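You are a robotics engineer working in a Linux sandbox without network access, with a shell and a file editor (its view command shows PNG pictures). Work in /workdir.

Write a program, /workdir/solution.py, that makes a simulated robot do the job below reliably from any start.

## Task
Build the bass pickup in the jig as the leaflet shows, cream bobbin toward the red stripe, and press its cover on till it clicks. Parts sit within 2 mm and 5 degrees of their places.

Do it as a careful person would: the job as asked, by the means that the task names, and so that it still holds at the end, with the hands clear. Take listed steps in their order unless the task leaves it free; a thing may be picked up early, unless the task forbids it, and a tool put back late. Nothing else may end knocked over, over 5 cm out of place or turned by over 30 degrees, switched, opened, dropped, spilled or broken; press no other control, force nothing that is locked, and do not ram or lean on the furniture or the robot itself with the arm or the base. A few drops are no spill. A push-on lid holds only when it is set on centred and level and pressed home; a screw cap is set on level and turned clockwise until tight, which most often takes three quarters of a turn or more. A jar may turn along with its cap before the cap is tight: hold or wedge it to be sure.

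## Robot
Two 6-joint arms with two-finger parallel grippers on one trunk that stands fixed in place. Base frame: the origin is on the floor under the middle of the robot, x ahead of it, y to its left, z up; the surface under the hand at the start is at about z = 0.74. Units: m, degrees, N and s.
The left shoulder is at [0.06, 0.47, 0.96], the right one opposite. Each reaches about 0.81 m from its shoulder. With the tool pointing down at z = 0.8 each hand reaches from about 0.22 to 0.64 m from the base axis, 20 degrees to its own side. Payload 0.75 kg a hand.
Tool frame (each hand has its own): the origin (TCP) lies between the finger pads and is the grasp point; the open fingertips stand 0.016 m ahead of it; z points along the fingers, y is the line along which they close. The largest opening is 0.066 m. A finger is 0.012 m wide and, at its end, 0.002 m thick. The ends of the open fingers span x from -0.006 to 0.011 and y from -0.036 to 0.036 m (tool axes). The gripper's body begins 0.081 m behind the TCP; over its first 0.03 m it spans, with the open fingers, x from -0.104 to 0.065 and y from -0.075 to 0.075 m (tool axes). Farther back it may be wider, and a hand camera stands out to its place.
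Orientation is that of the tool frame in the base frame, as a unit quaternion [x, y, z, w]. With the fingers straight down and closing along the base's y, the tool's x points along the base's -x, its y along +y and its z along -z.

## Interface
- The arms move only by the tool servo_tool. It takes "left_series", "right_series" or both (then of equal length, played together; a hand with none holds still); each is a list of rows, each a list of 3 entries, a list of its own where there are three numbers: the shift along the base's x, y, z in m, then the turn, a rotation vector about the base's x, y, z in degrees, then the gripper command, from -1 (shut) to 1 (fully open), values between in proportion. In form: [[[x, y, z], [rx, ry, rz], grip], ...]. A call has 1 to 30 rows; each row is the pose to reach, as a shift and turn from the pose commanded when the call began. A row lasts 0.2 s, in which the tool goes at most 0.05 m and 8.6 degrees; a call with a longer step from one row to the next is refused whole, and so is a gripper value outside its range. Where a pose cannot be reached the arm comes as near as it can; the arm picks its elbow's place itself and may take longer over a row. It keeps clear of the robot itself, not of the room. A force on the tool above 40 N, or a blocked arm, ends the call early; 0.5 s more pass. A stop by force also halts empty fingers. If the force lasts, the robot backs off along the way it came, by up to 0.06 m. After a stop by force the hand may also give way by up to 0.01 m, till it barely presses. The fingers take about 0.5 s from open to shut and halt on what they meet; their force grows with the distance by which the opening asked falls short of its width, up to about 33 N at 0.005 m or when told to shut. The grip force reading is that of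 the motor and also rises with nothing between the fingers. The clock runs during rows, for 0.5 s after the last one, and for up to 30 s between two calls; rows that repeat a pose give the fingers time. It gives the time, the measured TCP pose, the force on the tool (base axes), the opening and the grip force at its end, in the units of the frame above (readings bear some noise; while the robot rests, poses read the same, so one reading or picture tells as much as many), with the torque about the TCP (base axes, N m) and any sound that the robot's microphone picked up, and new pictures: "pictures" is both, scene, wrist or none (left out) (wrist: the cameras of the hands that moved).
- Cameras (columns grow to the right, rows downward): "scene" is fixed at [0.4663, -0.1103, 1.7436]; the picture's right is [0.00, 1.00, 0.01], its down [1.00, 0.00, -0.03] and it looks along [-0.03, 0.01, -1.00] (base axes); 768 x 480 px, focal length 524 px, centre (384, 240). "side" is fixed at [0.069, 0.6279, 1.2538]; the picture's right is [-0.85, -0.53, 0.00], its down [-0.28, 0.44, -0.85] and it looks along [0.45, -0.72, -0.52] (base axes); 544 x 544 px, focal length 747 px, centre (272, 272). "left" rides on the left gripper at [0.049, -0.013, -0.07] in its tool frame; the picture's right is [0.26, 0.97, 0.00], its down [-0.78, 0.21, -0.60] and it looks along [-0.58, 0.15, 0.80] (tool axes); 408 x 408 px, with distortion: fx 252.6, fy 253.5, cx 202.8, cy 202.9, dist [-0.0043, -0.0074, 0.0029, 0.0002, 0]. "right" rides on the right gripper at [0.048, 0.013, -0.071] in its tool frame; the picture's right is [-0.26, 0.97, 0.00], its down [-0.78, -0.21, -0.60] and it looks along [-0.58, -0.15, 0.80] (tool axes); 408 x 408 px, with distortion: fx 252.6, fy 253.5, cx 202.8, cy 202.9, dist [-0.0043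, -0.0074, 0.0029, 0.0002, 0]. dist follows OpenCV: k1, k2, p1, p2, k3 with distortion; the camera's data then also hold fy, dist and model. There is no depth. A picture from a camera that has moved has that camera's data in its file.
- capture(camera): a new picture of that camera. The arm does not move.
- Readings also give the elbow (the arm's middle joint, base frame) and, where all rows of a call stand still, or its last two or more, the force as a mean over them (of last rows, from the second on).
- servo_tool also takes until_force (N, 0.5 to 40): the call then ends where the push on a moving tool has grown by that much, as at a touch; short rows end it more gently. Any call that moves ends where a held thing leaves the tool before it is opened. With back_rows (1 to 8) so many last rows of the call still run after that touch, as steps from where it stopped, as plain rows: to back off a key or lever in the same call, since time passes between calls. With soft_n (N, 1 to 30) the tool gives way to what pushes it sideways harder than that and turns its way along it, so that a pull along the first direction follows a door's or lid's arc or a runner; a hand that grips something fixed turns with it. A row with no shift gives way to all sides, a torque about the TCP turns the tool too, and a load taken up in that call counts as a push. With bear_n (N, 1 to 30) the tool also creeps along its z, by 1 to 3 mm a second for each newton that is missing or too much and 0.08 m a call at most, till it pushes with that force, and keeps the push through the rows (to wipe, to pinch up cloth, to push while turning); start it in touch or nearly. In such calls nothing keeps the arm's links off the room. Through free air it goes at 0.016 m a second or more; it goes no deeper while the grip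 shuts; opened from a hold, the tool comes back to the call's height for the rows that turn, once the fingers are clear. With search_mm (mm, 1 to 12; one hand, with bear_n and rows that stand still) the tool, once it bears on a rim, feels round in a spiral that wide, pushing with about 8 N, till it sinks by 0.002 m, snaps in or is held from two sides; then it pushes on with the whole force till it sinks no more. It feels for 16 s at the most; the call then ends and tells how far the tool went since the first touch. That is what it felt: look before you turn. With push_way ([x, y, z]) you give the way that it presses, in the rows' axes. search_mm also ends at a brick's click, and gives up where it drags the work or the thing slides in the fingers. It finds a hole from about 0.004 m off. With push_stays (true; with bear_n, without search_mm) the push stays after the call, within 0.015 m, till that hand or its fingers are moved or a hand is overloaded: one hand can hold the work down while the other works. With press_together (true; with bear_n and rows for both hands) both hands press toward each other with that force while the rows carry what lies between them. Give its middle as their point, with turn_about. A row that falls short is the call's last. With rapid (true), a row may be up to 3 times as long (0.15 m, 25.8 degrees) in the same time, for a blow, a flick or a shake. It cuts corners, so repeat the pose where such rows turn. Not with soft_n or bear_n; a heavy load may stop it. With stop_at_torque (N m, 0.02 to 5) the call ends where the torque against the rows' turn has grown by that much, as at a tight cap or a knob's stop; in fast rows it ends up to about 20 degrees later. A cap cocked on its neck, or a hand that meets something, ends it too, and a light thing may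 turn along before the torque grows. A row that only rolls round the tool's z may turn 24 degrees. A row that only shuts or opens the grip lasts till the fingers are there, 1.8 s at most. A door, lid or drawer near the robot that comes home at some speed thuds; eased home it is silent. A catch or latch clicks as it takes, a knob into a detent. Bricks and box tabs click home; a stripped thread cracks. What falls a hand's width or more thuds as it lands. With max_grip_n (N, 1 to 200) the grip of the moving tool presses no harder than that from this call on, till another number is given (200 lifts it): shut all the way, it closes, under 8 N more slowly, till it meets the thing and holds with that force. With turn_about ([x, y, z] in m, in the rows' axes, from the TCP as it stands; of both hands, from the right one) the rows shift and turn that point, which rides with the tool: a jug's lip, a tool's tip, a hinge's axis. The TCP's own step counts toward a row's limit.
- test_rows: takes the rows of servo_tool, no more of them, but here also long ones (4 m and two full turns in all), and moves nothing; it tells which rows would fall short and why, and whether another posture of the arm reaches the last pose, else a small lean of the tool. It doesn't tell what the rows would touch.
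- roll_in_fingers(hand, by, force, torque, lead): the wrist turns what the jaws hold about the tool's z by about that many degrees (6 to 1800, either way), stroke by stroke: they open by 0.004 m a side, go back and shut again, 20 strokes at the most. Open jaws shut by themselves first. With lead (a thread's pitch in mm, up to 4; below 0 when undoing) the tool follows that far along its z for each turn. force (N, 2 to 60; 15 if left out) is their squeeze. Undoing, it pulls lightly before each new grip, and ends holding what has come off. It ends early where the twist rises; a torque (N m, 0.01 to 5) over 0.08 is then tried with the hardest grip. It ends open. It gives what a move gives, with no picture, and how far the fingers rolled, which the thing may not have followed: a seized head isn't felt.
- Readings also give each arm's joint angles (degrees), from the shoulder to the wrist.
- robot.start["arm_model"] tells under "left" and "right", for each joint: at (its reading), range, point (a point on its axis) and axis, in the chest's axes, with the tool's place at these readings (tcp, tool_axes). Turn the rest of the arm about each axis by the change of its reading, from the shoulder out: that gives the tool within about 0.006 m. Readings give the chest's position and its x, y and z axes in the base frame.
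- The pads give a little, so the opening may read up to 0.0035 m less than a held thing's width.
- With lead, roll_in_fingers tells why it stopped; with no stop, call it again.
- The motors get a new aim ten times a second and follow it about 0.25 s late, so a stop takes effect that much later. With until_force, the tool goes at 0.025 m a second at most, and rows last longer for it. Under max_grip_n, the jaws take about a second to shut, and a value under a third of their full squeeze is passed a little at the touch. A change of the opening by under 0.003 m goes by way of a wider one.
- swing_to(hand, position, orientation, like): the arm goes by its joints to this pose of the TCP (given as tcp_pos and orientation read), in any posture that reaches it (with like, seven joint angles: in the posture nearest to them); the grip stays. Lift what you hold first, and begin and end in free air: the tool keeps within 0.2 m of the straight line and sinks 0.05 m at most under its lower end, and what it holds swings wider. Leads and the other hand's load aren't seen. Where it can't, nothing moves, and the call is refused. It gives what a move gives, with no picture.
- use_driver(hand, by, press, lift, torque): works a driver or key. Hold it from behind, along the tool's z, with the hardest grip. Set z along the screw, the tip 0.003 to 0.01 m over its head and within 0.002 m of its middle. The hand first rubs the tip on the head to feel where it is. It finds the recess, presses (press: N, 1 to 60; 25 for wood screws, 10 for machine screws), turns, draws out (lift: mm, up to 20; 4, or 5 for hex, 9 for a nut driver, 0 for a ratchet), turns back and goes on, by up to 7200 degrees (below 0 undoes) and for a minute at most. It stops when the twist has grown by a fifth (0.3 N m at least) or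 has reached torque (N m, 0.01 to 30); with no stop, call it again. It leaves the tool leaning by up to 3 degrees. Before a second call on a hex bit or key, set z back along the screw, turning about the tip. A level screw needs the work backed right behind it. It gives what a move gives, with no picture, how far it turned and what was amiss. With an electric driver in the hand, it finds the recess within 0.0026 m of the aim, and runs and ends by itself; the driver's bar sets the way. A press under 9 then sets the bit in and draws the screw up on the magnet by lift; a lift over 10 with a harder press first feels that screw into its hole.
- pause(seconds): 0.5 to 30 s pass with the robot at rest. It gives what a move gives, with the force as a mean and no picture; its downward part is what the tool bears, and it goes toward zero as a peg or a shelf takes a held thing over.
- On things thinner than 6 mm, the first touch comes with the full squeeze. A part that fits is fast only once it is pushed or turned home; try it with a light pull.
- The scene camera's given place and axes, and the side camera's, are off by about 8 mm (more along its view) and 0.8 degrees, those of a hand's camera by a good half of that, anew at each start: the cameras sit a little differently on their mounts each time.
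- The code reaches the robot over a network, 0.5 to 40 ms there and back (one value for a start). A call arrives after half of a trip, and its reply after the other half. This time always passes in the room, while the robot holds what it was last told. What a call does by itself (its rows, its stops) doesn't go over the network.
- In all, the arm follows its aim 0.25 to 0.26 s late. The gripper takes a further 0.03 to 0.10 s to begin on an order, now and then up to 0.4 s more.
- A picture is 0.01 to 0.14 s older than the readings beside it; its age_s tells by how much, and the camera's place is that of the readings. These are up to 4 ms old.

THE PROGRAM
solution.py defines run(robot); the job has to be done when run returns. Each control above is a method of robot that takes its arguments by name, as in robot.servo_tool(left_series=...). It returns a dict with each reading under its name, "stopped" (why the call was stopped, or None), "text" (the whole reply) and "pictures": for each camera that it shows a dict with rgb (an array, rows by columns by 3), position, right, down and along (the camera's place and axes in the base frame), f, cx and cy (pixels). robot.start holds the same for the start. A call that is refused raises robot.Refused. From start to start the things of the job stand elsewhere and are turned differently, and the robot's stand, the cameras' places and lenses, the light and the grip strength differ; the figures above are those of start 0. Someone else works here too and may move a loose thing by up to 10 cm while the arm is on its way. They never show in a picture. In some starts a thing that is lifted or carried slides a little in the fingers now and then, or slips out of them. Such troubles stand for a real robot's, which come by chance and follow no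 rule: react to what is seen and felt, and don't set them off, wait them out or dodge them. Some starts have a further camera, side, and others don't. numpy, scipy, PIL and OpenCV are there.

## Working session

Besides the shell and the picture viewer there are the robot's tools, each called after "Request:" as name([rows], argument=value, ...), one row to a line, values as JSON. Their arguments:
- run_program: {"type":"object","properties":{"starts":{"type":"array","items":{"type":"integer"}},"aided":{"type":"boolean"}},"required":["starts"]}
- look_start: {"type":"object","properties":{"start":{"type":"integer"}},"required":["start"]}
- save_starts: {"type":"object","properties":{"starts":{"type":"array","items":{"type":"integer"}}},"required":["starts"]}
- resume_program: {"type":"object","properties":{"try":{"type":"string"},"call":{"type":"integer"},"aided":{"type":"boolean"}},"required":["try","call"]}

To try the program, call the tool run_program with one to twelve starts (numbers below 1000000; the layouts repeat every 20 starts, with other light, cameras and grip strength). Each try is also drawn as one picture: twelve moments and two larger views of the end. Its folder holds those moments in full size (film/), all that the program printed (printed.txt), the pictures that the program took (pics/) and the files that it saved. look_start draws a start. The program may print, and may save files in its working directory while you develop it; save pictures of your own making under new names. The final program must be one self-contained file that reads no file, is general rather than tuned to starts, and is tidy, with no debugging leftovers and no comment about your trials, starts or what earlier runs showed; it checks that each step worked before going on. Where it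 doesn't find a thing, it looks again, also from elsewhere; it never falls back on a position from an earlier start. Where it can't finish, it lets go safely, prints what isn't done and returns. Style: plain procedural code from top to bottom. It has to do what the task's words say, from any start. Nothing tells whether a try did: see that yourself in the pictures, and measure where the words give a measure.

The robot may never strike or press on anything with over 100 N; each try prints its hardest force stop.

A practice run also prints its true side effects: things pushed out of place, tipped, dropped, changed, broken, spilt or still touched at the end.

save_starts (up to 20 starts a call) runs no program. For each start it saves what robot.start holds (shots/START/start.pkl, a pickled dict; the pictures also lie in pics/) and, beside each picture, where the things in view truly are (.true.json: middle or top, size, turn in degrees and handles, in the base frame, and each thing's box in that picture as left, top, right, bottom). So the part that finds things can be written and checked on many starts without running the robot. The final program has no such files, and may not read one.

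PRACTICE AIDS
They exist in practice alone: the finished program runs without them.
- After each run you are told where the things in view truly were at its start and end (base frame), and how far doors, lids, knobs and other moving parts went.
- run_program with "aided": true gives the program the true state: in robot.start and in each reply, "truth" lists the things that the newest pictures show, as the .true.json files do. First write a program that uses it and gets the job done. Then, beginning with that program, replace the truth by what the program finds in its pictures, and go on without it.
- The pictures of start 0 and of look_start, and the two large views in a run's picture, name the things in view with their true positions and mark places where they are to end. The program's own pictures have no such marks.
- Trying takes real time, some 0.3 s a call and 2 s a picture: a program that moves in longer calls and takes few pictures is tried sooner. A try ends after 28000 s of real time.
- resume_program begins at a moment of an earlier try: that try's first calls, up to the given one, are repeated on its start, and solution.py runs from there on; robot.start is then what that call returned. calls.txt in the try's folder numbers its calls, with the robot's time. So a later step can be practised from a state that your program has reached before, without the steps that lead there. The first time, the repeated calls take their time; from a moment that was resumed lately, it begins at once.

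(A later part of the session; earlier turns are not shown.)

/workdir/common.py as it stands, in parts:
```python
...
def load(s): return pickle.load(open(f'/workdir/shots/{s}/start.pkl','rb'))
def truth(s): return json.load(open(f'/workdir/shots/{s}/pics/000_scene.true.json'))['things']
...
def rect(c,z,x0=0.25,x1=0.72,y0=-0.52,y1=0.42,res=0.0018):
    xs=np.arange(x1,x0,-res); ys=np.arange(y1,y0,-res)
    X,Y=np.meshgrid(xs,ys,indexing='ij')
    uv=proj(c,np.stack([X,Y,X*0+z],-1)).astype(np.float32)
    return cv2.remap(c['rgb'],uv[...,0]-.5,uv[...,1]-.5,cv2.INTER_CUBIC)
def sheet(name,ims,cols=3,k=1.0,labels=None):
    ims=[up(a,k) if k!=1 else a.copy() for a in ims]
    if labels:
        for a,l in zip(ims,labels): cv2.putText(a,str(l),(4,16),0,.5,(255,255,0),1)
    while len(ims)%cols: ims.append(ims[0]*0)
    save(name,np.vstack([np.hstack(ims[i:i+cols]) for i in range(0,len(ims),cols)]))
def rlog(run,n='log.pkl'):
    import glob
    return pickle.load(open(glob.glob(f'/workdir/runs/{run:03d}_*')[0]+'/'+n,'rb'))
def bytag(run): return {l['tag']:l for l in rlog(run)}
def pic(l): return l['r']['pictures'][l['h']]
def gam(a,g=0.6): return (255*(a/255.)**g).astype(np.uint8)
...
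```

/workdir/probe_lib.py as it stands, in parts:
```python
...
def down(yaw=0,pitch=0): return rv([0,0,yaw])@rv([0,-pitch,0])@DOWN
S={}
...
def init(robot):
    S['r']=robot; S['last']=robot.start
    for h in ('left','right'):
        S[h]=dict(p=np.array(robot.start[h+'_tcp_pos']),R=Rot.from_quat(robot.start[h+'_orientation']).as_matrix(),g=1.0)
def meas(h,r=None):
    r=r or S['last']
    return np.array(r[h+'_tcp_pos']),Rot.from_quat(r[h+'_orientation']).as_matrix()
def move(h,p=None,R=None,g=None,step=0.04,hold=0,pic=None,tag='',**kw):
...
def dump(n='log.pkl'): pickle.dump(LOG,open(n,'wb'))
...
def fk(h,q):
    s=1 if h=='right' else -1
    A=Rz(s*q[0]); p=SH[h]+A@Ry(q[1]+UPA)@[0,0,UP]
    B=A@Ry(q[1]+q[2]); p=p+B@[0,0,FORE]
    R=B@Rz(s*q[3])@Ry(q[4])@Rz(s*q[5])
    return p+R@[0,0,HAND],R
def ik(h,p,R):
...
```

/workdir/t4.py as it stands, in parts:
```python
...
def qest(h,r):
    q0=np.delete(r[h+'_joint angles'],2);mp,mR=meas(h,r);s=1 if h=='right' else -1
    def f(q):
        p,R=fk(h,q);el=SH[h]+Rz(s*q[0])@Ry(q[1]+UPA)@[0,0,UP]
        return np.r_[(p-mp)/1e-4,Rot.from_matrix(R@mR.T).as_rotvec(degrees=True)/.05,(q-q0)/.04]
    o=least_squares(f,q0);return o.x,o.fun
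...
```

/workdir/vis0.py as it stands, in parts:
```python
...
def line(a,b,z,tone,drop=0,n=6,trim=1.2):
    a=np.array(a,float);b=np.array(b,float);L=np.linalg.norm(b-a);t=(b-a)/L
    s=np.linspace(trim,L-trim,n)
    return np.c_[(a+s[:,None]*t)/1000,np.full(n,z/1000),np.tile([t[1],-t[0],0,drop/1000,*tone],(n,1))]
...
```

View /workdir/v/a.png

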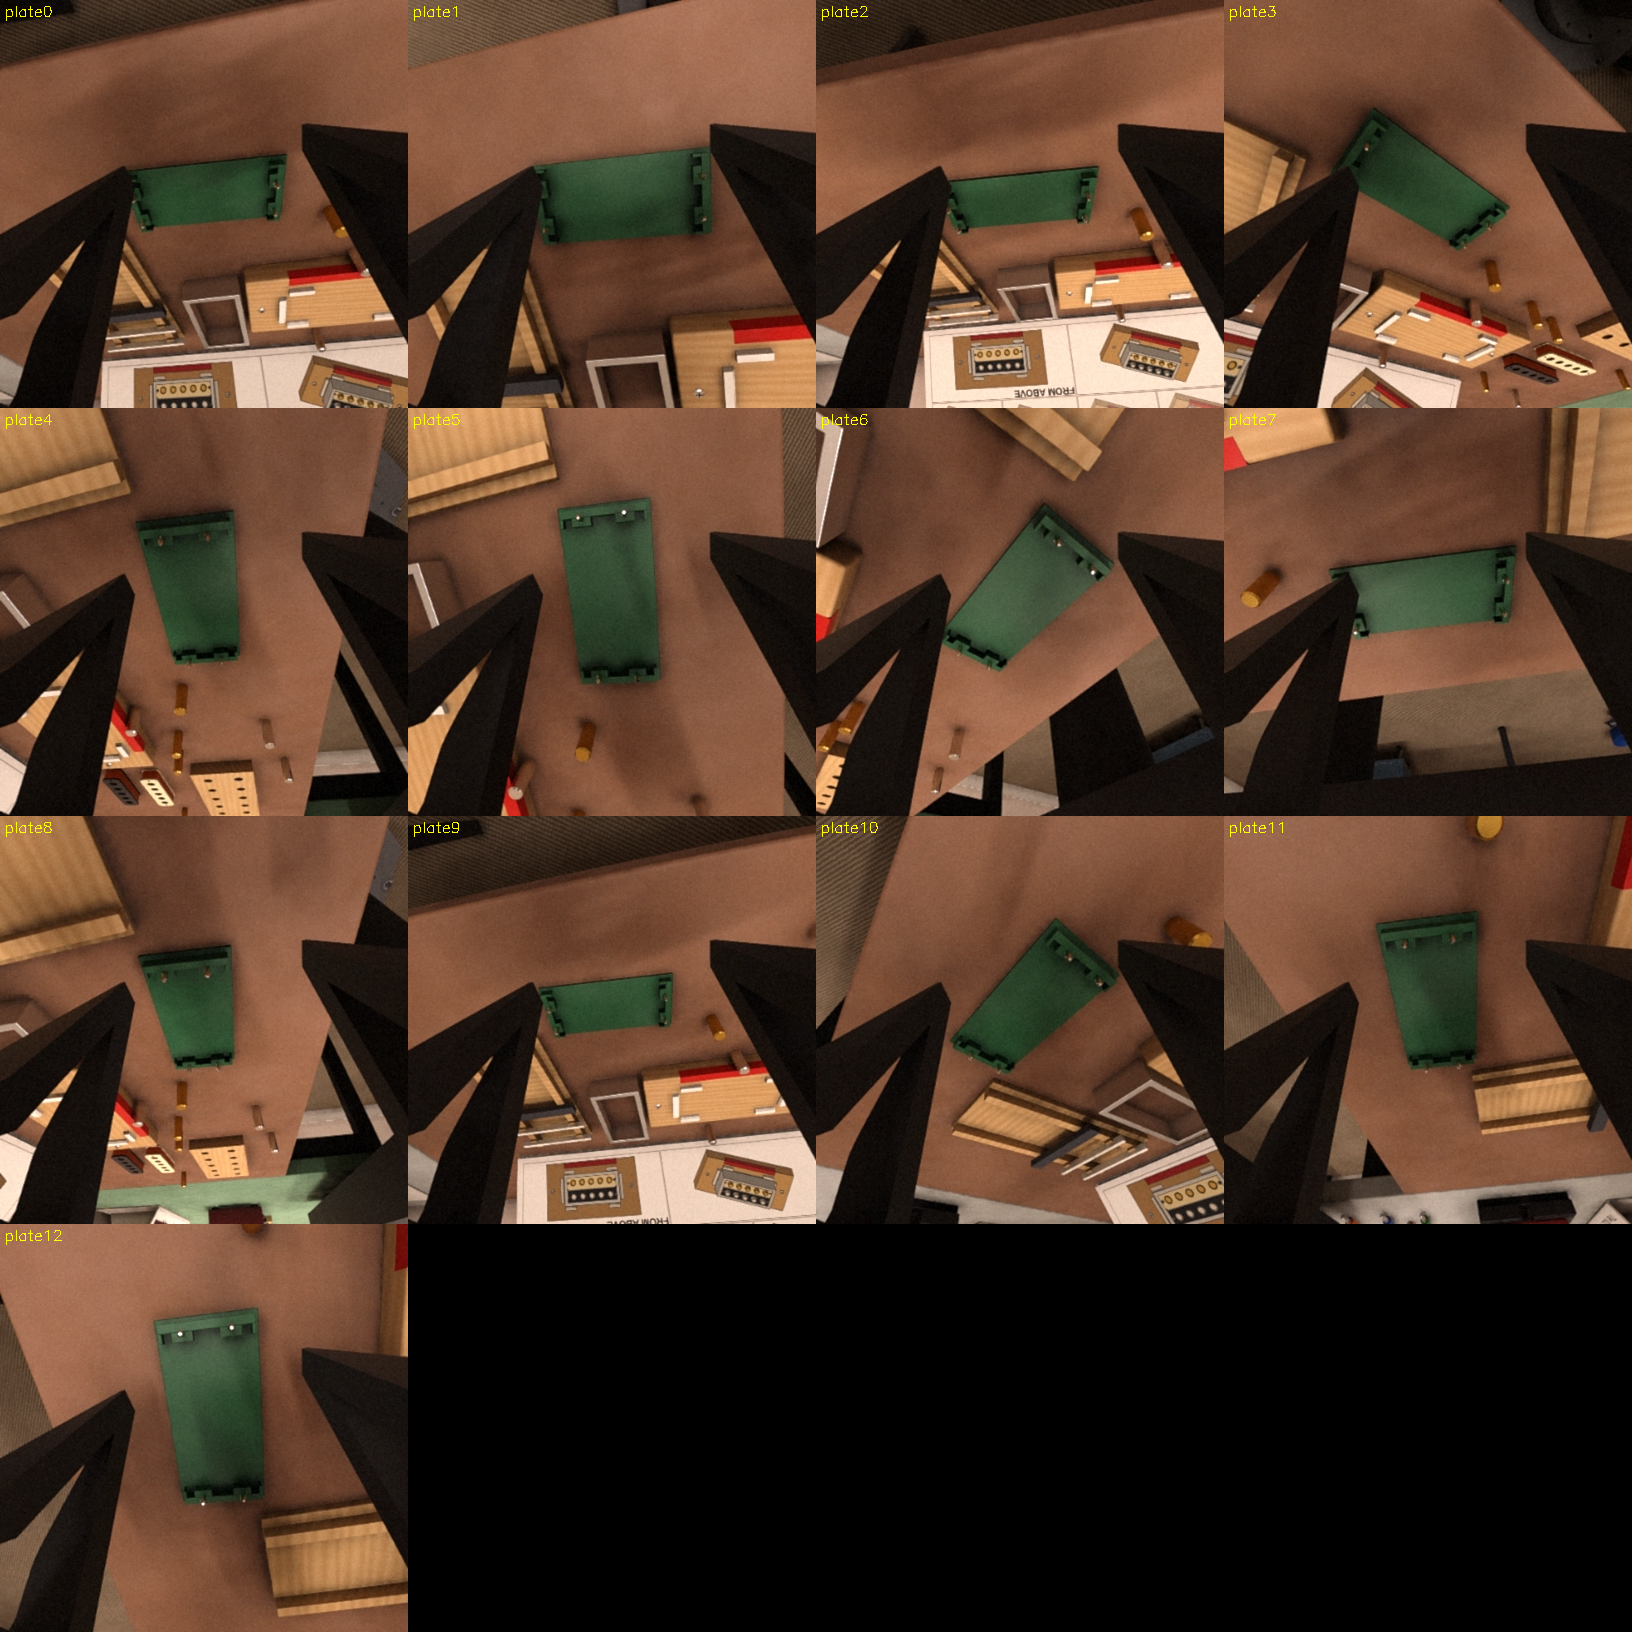

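View /workdir/v/b.png

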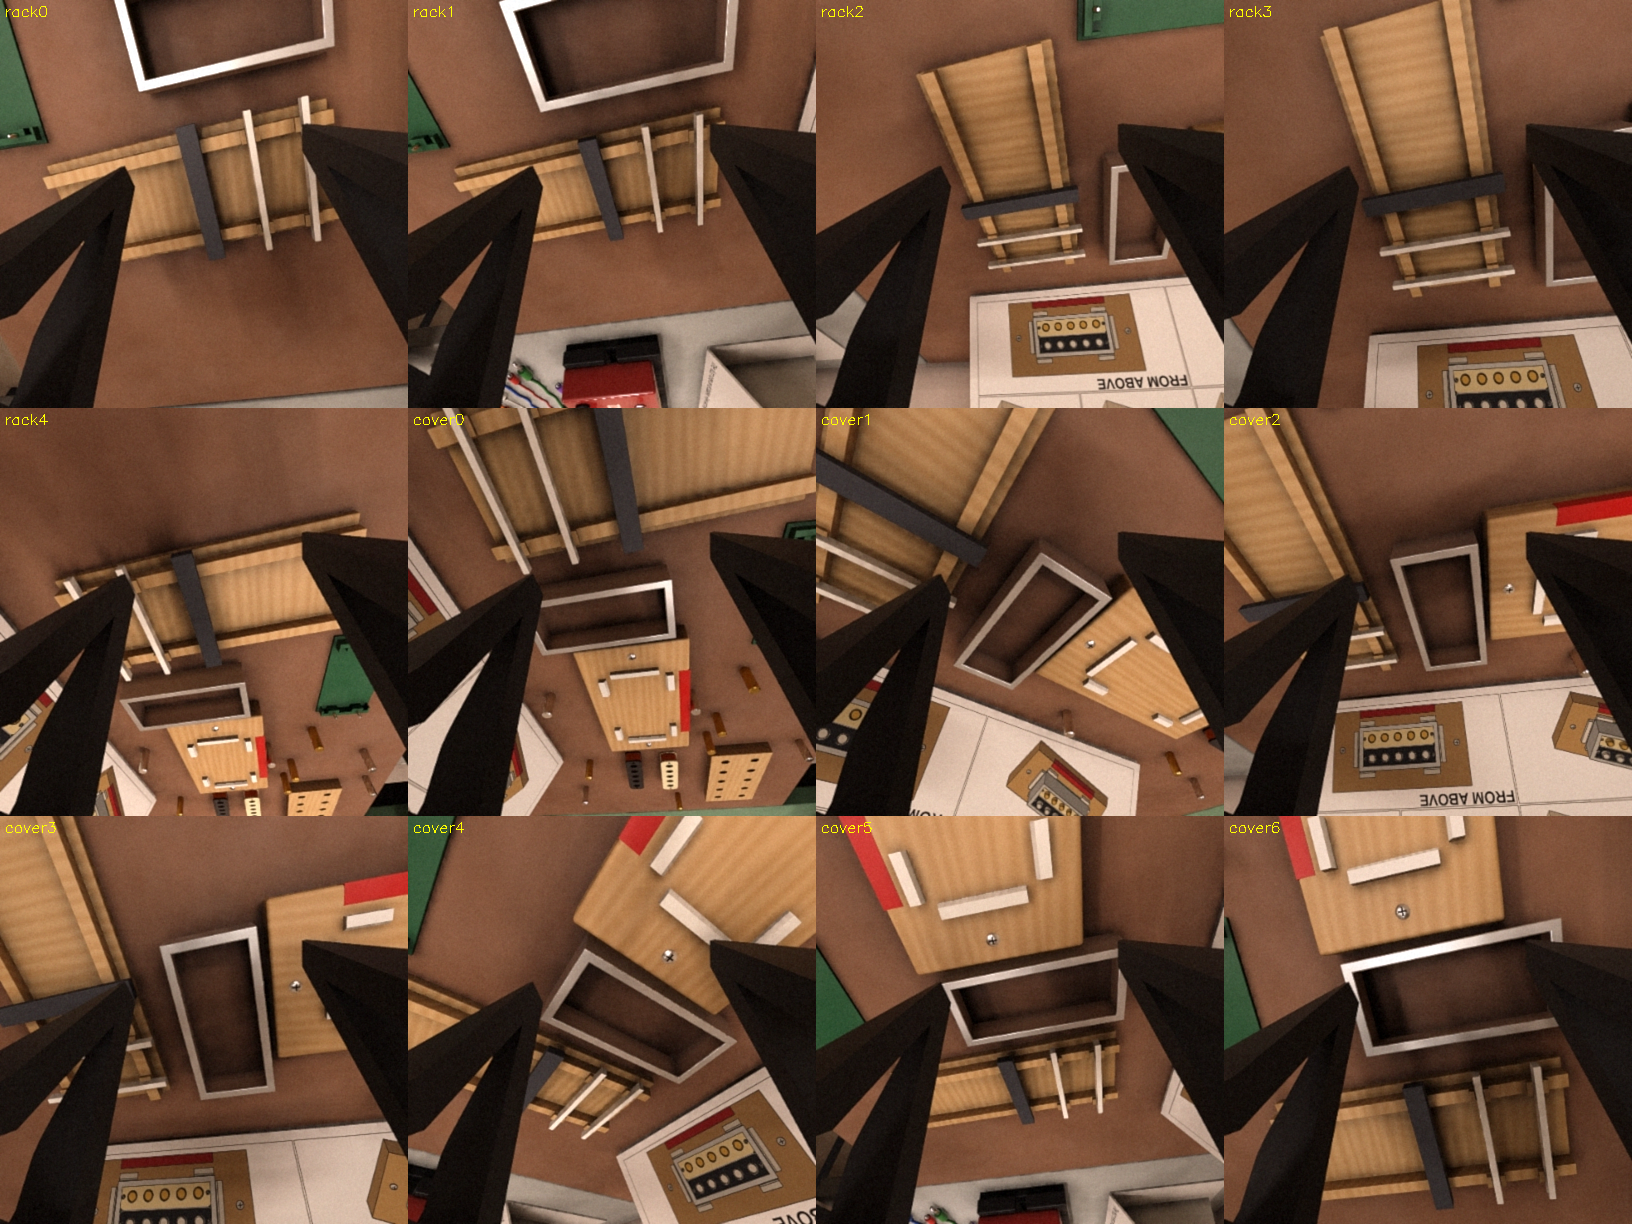

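View /workdir/v/c.png

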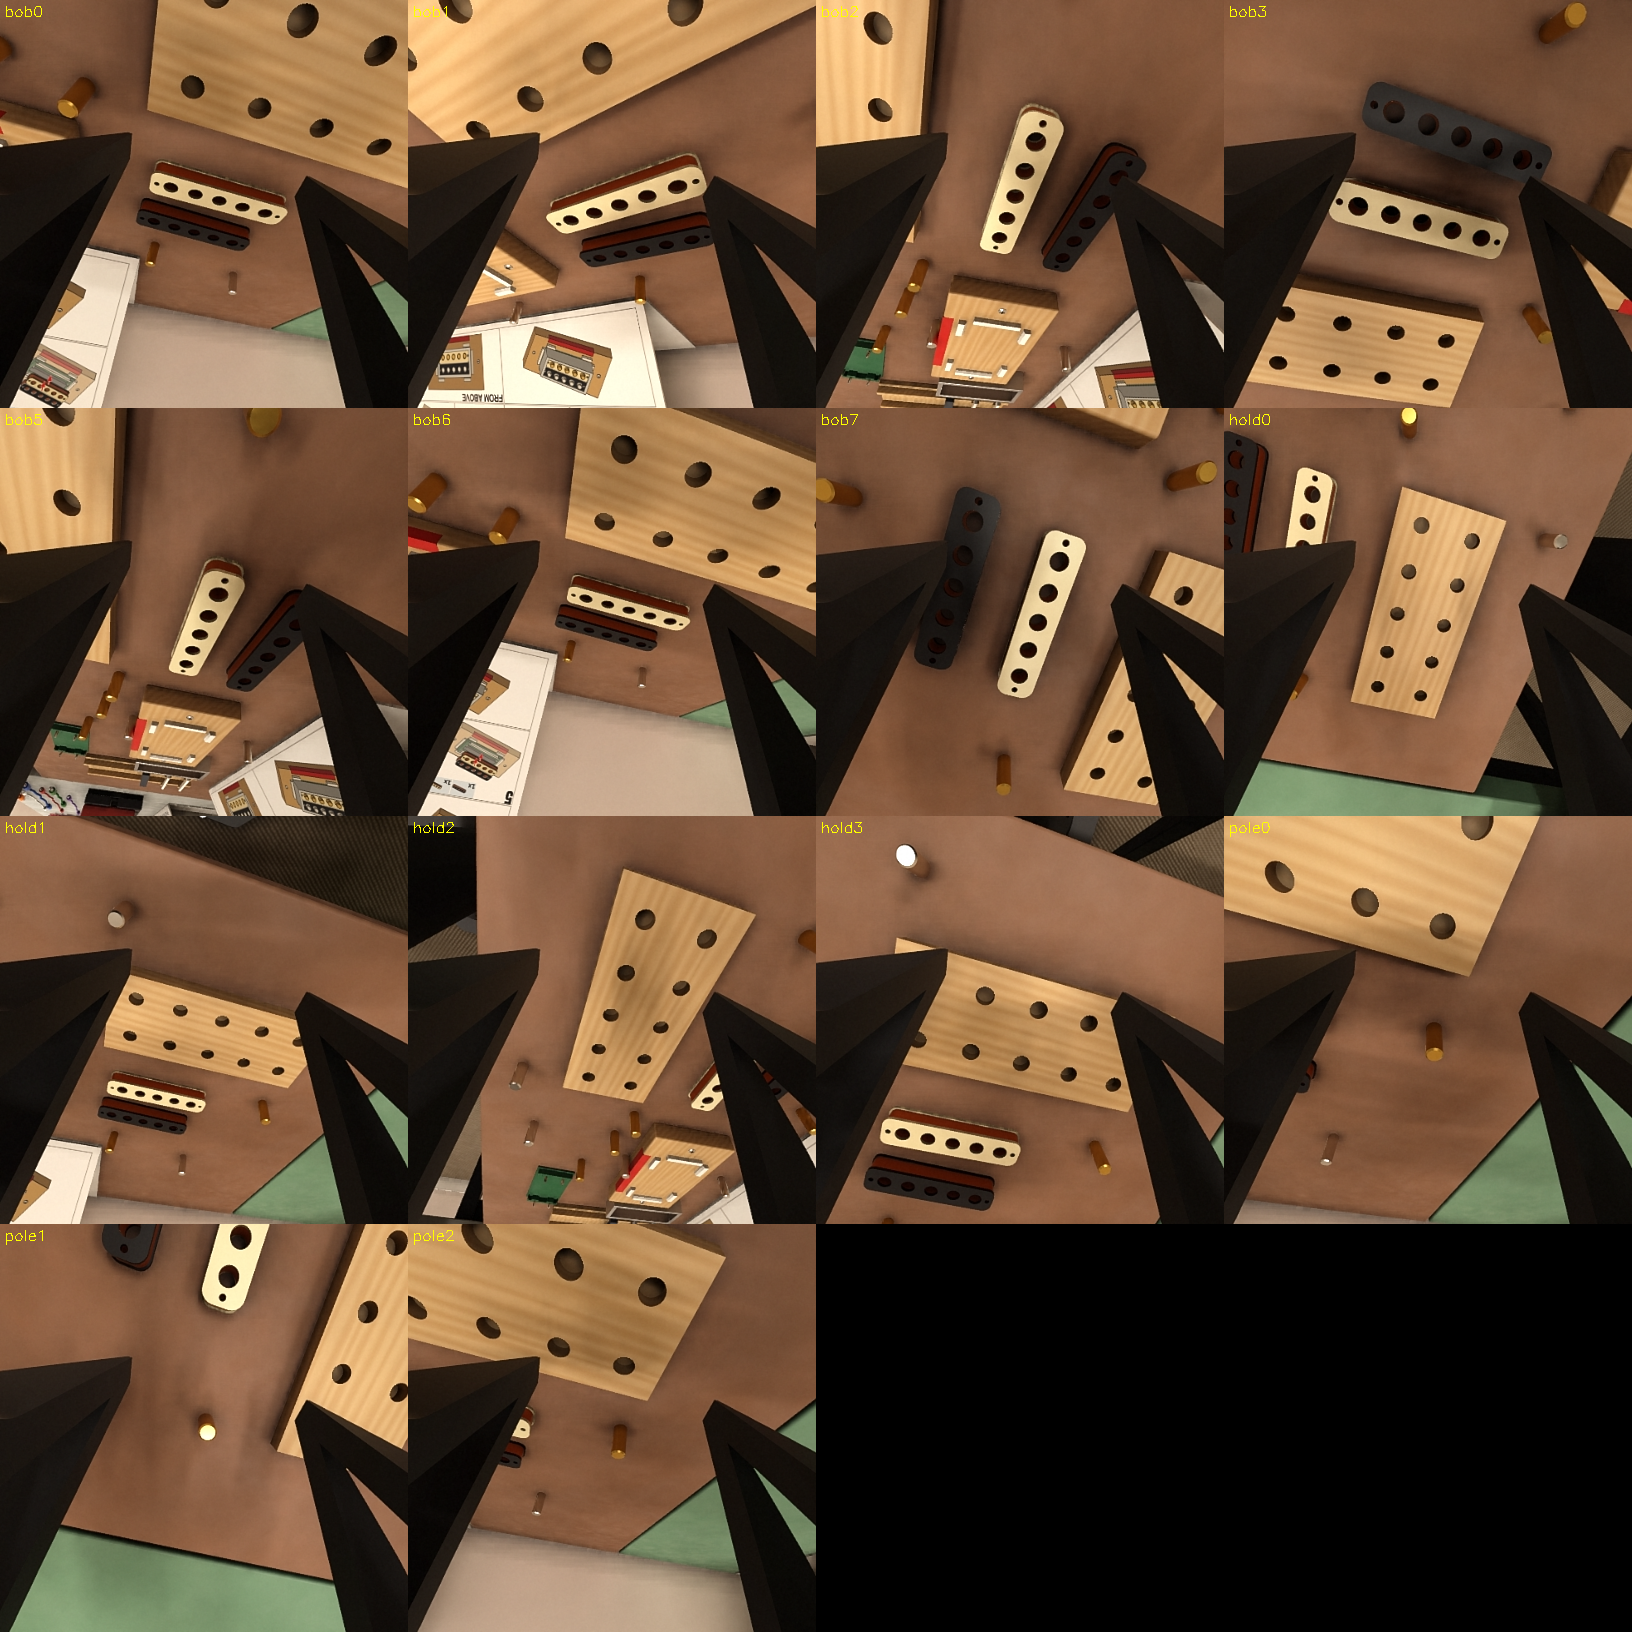

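```bash
cd /workdir && cat > t6.py <<'E'
from common import *
SH={'L':np.array([.06,.47]),'R':np.array([.06,-.47])}
for s in range(20):
    o=[]
    for t in truth(s):
        c=np.array(t.get('centre',t.get('middle',[0,0,0])))
        d={h:np.linalg.norm(c[:2]-SH[h]) for h in SH};h=min(d,key=d.get)
        v=c[:2]-SH[h];rel=(t.get('yaw',0)-np.degrees(np.arctan2(v[1],v[0]))+90)%180-90
        n=t['name'].split()
        if 'pole' in t['name']:
            if d[h]>.66:o.append(f"p{h}{d[h]:.3f}({c[0]:.2f},{c[1]:.2f})")
        elif d[h]>.56 or d[h]<.33:o.append(f"{n[0]}{h}{d[h]:.3f}/{rel:.0f}")
        if 'plate' in t['name']:o.append(f"[plate {c[0]:.2f},{c[1]:.2f} R{d['R']:.2f}]")
    print(s,len(truth(s)),' '.join(o), np.round(load(s)['chest position'],3))
print(truth(0)[0])
E
python t6.py
```

```text
0 16 [plate 0.39,-0.33 R0.36] creamL0.593/-30 pR0.710(0.61,-0.02) blackL0.639/-57 [0.   0.   0.96]
1 16 [plate 0.34,-0.27 R0.35] pL0.669(0.55,0.02) [-0.    0.    0.96]
2 16 [plate 0.36,-0.03 R0.53] [ 0.   -0.    0.96]
3 16 [plate 0.40,-0.30 R0.37] creamL0.583/29 pL0.677(0.57,0.02) [-0.    0.    0.96]
4 16 [plate 0.43,-0.31 R0.40] [-0.    0.    0.96]
5 16 [plate 0.35,-0.04 R0.51] creamR0.615/49 pL0.662(0.61,0.10) blackL0.636/48 [-0.   -0.    0.96]
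6 16 [plate 0.37,-0.07 R0.51] blackR0.662/47 [-0.    0.    0.96]
7 16 [plate 0.39,-0.36 R0.35] creamL0.656/83 pR0.665(0.56,-0.03) [ 0.   -0.    0.96]
8 16 [plate 0.40,-0.17 R0.45] creamR0.636/39 pL0.674(0.56,0.02) [-0.   -0.    0.96]
9 16 [plate 0.30,-0.20 R0.37] [ 0.   -0.    0.96]
10 16 pickupR0.604/53 [plate 0.55,-0.11 R0.60] creamL0.561/-22 [-0.    0.    0.96]
11 16 [plate 0.36,-0.02 R0.54] [0.   0.   0.96]
12 16 [plate 0.36,-0.12 R0.46] creamL0.579/-42 [ 0.   -0.    0.96]
13 16 [plate 0.35,-0.07 R0.49] blackL0.616/-39 [0.   0.   0.96]
14 16 [plate 0.34,-0.03 R0.52] pR0.669(0.55,-0.01) blackL0.581/-68 [ 0.   -0.    0.96]
15 16 [plate 0.32,-0.02 R0.52] creamL0.575/-47 blackL0.652/-72 [-0.    0.    0.96]
16 16 [plate 0.42,-0.44 R0.36] creamL0.635/41 [-0.   -0.    0.96]
17 16 [plate 0.35,-0.24 R0.37] creamL0.584/-44 pL0.685(0.56,0.01) blackL0.622/-50 [0.   0.   0.96]
18 16 [plate 0.32,0.01 R0.54] [-0.    0.    0.96]
19 16 [plate 0.34,-0.20 R0.39] blackL0.564/-28 [-0.    0.    0.96]
{'name': 'pickup base plate', 'centre': [0.39, -0.328, 0.762], 'size': [0.102, 0.049, 0.016], 'yaw': 75.0, 'tilt': 0, 'foot_top_z': [0.754, 0.769], 'box': [238, 193, 296, 232]}
```

```bash
cd /workdir && cat > t7.py <<'E'
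from common import *
sheet('a',[rect(load(s)['pictures']['scene'],.75,x0=.24,x1=.72,y0=-.48,y1=.48,res=.0024) for s in range(20)],4,1,list(range(20)))
E
python t7.py
```

```text
(no output)
```

View /workdir/v/a.png

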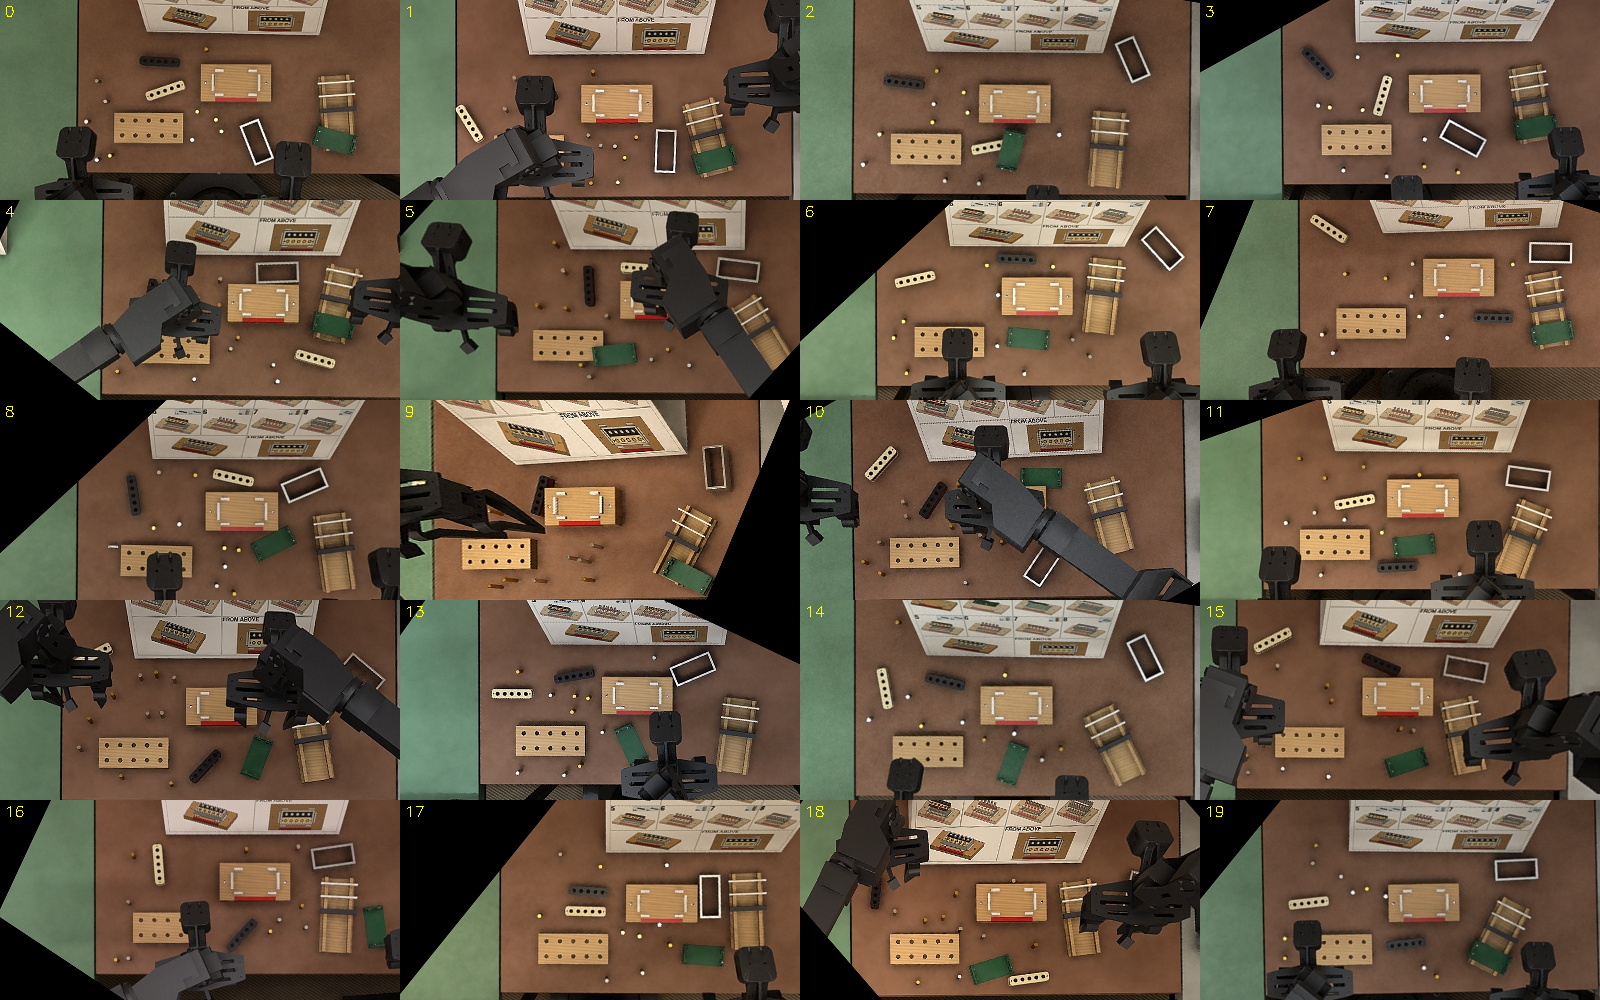

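```bash
cd /workdir && cat t3.py | head -40; cat > t8.py <<'E'
from vis0 import *
from t4 import qest,jac
d=pickle.load(open('jig4b.pkl','rb'));print(type(d),len(d),d[0], type(d[1][0]))
r=pickle.load(open('r5.pkl','rb'));print(type(r),len(r),r[0])
print(load(0)['arm_model']['right'])
E
python t8.py
```

```text
from vis0 import *
np.set_printoptions(suppress=True,linewidth=200,precision=2)
O=pickle.load(open('r5.pkl','rb'))
HE=inv(O[0][3])@O[0][4]
HEs=[inv(o[3])@o[4] for o in O];HE=T(np.mean([h[:3,3] for h in HEs],0),Rot.from_matrix([h[:3,:3] for h in HEs]).mean().as_matrix())
X=O[0][4]@O[0][5]
for tag,qc,q,Tm,C,M,o,F in O[1:]:
    j=int(tag[1]);A=C@inv(HE);B=X@inv(M)@inv(HE)
    qr=ik('right',A[:3,3],A[:3,:3]);qt=ik('right',B[:3,3],B[:3,:3])
    if int(tag[3:])%2==0 or j in(0,3): print(tag,'cmd %.2f read %.2f e %.2f'%(qc[j]-O[0][1][j],qr[j]-O[0][1][j],qr[j]-qc[j]),(B[:3,3]-A[:3,3])*1000,Rot.from_matrix(B[:3,:3]@A[:3,:3].T).as_rotvec(degrees=True))
<class 'tuple'> 2 {'L': 168.5, 'W': np.float64(88.94681231747423), 'eo': np.float64(57.998758422262114), 'ei': np.float64(52.452565644007336), 'el': np.float64(40.215542096416435), 'sx': np.float64(39.89243845352357), 'so': np.float64(31.548096979887855), 'si': np.float64(26.151684109373004), 'sl': np.float64(20.234120328107938), 'h': np.float64(4.427175803854365), 'rl': np.float64(99.81092480294237), 'rw': np.float64(8.500211320398199), 'eb': 52, 'sb': 25.5} <class 'numpy.ndarray'>
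<class 'list'> 205 ('s', array([ 31.126,  36.249,  83.913,  28.231,  49.89 , 104.595]), array([ 31.5,  35.3,  84.8,  26.2,  50.4, 106.6]), array([[ 0.006,  1.   , -0.003,  0.47 ],
       [ 0.918, -0.005,  0.398, -0.139],
       [ 0.398, -0.005, -0.918,  0.837],
       [ 0.   ,  0.   ,  0.   ,  1.   ]]), array([[ 0.965, -0.209, -0.161,  0.484],
       [-0.241, -0.947, -0.212, -0.123],
       [-0.109,  0.243, -0.964,  0.92 ],
       [ 0.   ,  0.   ,  0.   ,  1.   ]]), array([[-0.181, -0.982, -0.045,  0.017],
       [-0.952,  0.163,  0.259, -0.023],
       [-0.247,  0.09 , -0.965,  0.158],
       [ 0.   ,  0.   ,  0.   ,  1.   ]]), [np.int64(163), np.int64(163), np.float64(0.08366560858485132)], [-5.7, -2.8, 1.2, -0.1, 0.17, 0.1])
{'at': [49.97, 5.57, 0.0, 78.05, -0.11, 96.92, 49.93], 'range': [[-175.0, 175.0], [-104.0, 70.0], [0.0, 0.0], [2.0, 178.0], [-175.0, 175.0], [-105.0, 126.0], [-175.0, 175.0]], 'point': [[0.06, -0.47, -0.0481], [0.06, -0.47, 0.0], [0.06, -0.47, 0.0], [0.1169, -0.4023, 0.2928], [0.2447, -0.2501, 0.315], [0.3086, -0.174, 0.3261], [0.3082, -0.1749, 0.2214]], 'axis': [[0.0, 0.0, 1.0], [-0.7657, 0.6432, 0.0], [0.0, 0.0, 0.0], [-0.7657, 0.6432, 0.0], [0.6393, 0.7609, 0.1111], [-0.7655, 0.6434, -0.002], [-0.0045, -0.0085, -1.0]], 'slides': [False, False, False, False, False, False, False], 'tcp': [0.3078, -0.1757, 0.1264], 'tool_axes': [[-1.0, 0.0005, 0.0037], [0.0004, 1.0, -0.0085], [-0.0037, -0.0085, -1.0]]}
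```

```bash
cd /workdir && cat > t9.py <<'E'
from common import *
B=bytag(4)
ts=['g1','g0.5','g0','g-0.35','g-0.7','g-1']
sheet('a',[gam(pic(B[t])['rgb'],.45) for t in ts],3,1.25,[t+' '+str(B[t]['r']['right_width']) for t in ts])
E
python t9.py
```

```text
(no output)
```

View /workdir/v/a.png

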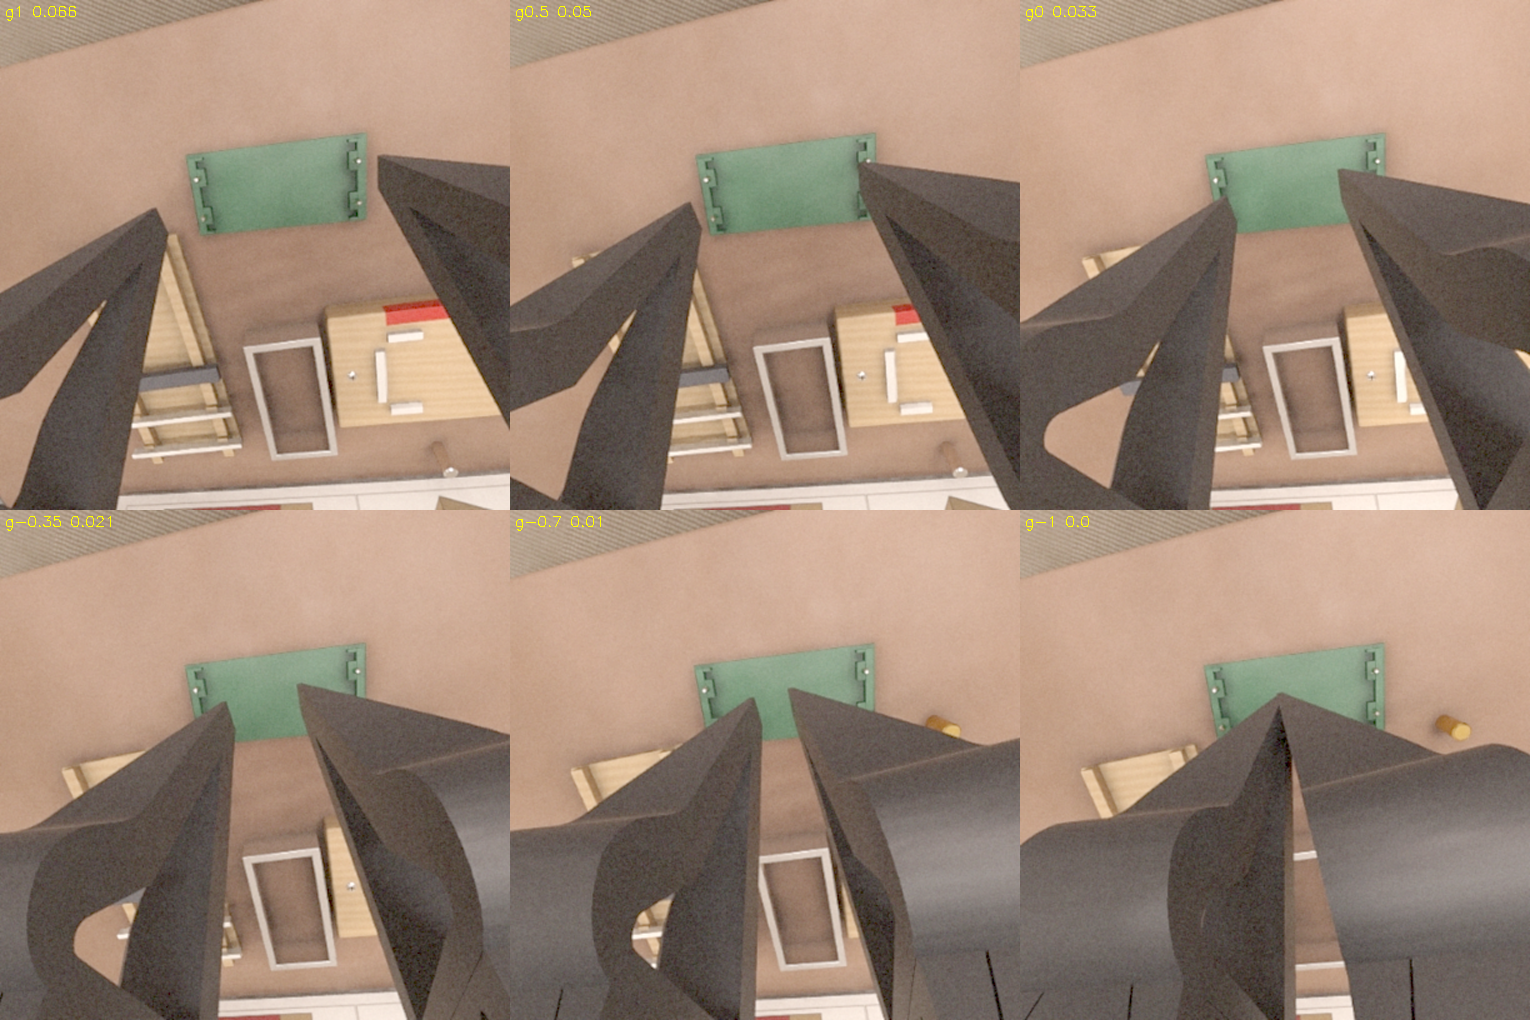

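```bash
cd /workdir && cat probe_lib.py > solution.py && cat >> solution.py <<'E'
def run(robot):
    init(robot);h='right';rng=np.random.default_rng(0)
    move(h,[.47,-.14,.90],down(-90,-25),hold=2)
    q0=ik(h,S[h]['p'],S[h]['R']);db=np.array([.22,1.2,.5,.3,.45,.3])
    for i in range(400):
        q=ik(h,*meas(h))
        e=rng.uniform(-1,1,6)*(db+.55)-np.clip(q-q0,-2,2)*.1
        move(h,*fk(h,q+e),tag=f's{i}',hold=0 if i<250 else 2)
    dump()
E
```

```text
(no output)
```

Request:
run_program(starts=[17,3], aided=true)

```text
start 17: the program ran to its end; ended at 358 s after 401 calls; force stops 0; side effects: none; picture: runs/008_start17/film.png
truly, at the start (base frame, m): pickup base plate middle [0.35, -0.243, 0.748], turned -93.0 degrees; ferrite bar middle [0.466, -0.345, 0.757], turned -87.0 degrees; spacer strip middle [0.501, -0.343, 0.757], turned -87.0 degrees; spacer strip middle [0.532, -0.342, 0.757], turned -87.0 degrees; cream bobbin middle [0.457, 0.042, 0.746], turned 89.0 degrees; gold pole piece middle [0.379, -0.16, 0.752], turned 132.0 degrees; gold pole piece middle [0.446, 0.15, 0.752], turned -128.0 degrees; gold pole piece middle [0.4, -0.087, 0.752], turned 159.0 degrees; gold pole piece middle [0.408, -0.048, 0.752], turned -140.0 degrees; gold pole piece middle [0.564, 0.006, 0.752], turned 124.0 degrees; black bobbin middle [0.504, 0.035, 0.746], turned 86.0 degrees; silver pole piece middle [0.592, 0.101, 0.752], turned 146.0 degrees; silver pole piece middle [0.568, -0.15, 0.752], turned -31.0 degrees; silver pole piece middle [0.294, -0.01, 0.752], turned -103.0 degrees; silver pole piece middle [0.313, -0.095, 0.752], turned -175.0 degrees; silver pole piece middle [0.427, -0.134, 0.752], turned -108.0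 degrees
truly, at the end (base frame, m): pickup base plate middle [0.35, -0.243, 0.748], turned -93.0 degrees; ferrite bar middle [0.466, -0.345, 0.757], turned -87.0 degrees; spacer strip middle [0.501, -0.343, 0.757], turned -87.0 degrees; spacer strip middle [0.532, -0.342, 0.757], turned -87.0 degrees; cream bobbin middle [0.457, 0.042, 0.746], turned 89.0 degrees; gold pole piece middle [0.379, -0.16, 0.752], turned 132.0 degrees; gold pole piece middle [0.446, 0.15, 0.752], turned -128.0 degrees; gold pole piece middle [0.4, -0.087, 0.752], turned 159.0 degrees; gold pole piece middle [0.408, -0.048, 0.752], turned -140.0 degrees; gold pole piece middle [0.564, 0.006, 0.752], turned 124.0 degrees; black bobbin middle [0.504, 0.035, 0.746], turned 86.0 degrees; silver pole piece middle [0.592, 0.101, 0.752], turned 146.0 degrees; silver pole piece middle [0.568, -0.15, 0.752], turned -31.0 degrees; silver pole piece middle [0.294, -0.01, 0.752], turned -103.0 degrees; silver pole piece middle [0.313, -0.095, 0.752], turned -175.0 degrees; silver pole piece middle [0.427, -0.134, 0.752], turned -108.0 degrees

start 3: the program crashed; ended at 285 s after 343 calls; force stops 0; side effects: none; picture: runs/008_start3/film.png
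truly, at the start (base frame, m): pickup base plate middle [0.395, -0.305, 0.762], turned -81.0 degrees; ferrite bar middle [0.456, -0.295, 0.757], turned -81.0 degrees; spacer strip middle [0.491, -0.29, 0.757], turned -81.0 degrees; spacer strip middle [0.522, -0.285, 0.757], turned -81.0 degrees; cream bobbin middle [0.471, 0.057, 0.746], turned -16.0 degrees; gold pole piece middle [0.568, 0.022, 0.752], turned -80.0 degrees; gold pole piece middle [0.29, -0.12, 0.752], turned -165.0 degrees; gold pole piece middle [0.446, 0.183, 0.752], turned 165.0 degrees; gold pole piece middle [0.305, -0.04, 0.752], turned -30.0 degrees; gold pole piece middle [0.439, 0.105, 0.752], turned -60.0 degrees; black bobbin middle [0.549, 0.211, 0.746], turned 44.0 degrees; silver pole piece middle [0.564, 0.116, 0.752], turned -106.0 degrees; silver pole piece middle [0.296, 0.152, 0.752], turned -92.0 degrees; silver pole piece middle [0.45, 0.21, 0.752], turned 36.0 degrees; silver pole piece middle [0.282, 0.049, 0.752], turned -101.0 degrees; silver pole piece middle [0.369, -0.041, 0.752], turned 35.0 degrees
truly, at the end (base frame, m): pickup base plate middle [0.395, -0.305, 0.762], turned -81.0 degrees; ferrite bar middle [0.456, -0.295, 0.757], turned -81.0 degrees; spacer strip middle [0.491, -0.29, 0.757], turned -81.0 degrees; spacer strip middle [0.522, -0.285, 0.757], turned -81.0 degrees; cream bobbin middle [0.471, 0.057, 0.746], turned -16.0 degrees; gold pole piece middle [0.568, 0.022, 0.752], turned -80.0 degrees; gold pole piece middle [0.29, -0.12, 0.752], turned -165.0 degrees; gold pole piece middle [0.446, 0.183, 0.752], turned 165.0 degrees; gold pole piece middle [0.305, -0.04, 0.752], turned -30.0 degrees; gold pole piece middle [0.439, 0.105, 0.752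], turned -60.0 degrees; black bobbin middle [0.549, 0.211, 0.746], turned 44.0 degrees; silver pole piece middle [0.564, 0.116, 0.752], turned -106.0 degrees; silver pole piece middle [0.296, 0.152, 0.752], turned -92.0 degrees; silver pole piece middle [0.45, 0.21, 0.752], turned 36.0 degrees; silver pole piece middle [0.282, 0.049, 0.752], turned -101.0 degrees; silver pole piece middle [0.369, -0.041, 0.752], turned 35.0 degrees
Traceback (most recent call last):
  File "solution.py", line 64, in run
    e=rng.uniform(-1,1,6)*(db+.55)-np.clip(q-q0,-2,2)*.1
                                           ~^~~
TypeError: unsupported operand type(s) for -: 'NoneType' and 'float'
```

```bash
cd /workdir && ls runs && cat >> common.py <<'E'
def scat(name,items,cols=3,w=500,h=330):
    out=[]
    for lab,sets in items:
        a=np.full((h,w,3),255,np.uint8);X=np.concatenate([s[0] for s in sets]);Y=np.concatenate([s[1] for s in sets])
        x0,x1,y0,y1=X.min(),X.max()+1e-9,Y.min(),Y.max()+1e-9
        fx=lambda x:int(10+(x-x0)/(x1-x0)*(w-20));fy=lambda y:int(h-10-(y-y0)/(y1-y0)*(h-20))
        cv2.line(a,(fx(0),0),(fx(0),h),(200,200,200));cv2.line(a,(0,fy(0)),(w,fy(0)),(200,200,200))
        for (xs,ys),col in zip(sets,[(0,0,200),(220,0,0),(0,150,0),(200,140,0),(150,0,150),(0,150,150)]):
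            for x,y in zip(xs,ys): cv2.circle(a,(fx(x),fy(y)),1,col,-1)
        cv2.putText(a,f'{lab} x[{x0:.2f},{x1:.2f}] y[{y0:.2f},{y1:.2f}]',(4,14),0,.45,(0,0,0),1);a[-1]=0;a[:,-1]=0;out.append(a)
    sheet(name,out,cols)
E
cat > t10.py <<'E'
from t4 import *
I=[]
for run in (8,9):
    L=rlog(run);h='right'
    Q=np.array([qest(h,l['r'])[0] for l in L]);C=np.array([ik(h,l['p'],l['R']) for l in L])
    e=C[1:]-Q[:-1];d=np.diff(Q,axis=0);np.savez(f'st{run}',Q=Q,C=C)
    I+=[(f'q{j}',[(e[:250,j],d[:250,j]),(e[250:,j],d[250:,j])]) for j in range(6)]
scat('a',I)
E
python t10.py
```

```text
002_start0
003_start8
004_start17
005_start17
006_start17
007_start17
008_start17
008_start3Traceback (most recent call last):
  File "/workdir/t10.py", line 4, in <module>
    L=rlog(run);h='right'
  File "/workdir/common.py", line 27, in rlog
    return pickle.load(open(glob.glob(f'/workdir/runs/{run:03d}_*')[0]+'/'+n,'rb'))
                            ~~~~~~~~~~~~~~~~~~~~~~~~~~~~~~~~~~~~~~~^^^
IndexError: list index out of range
```

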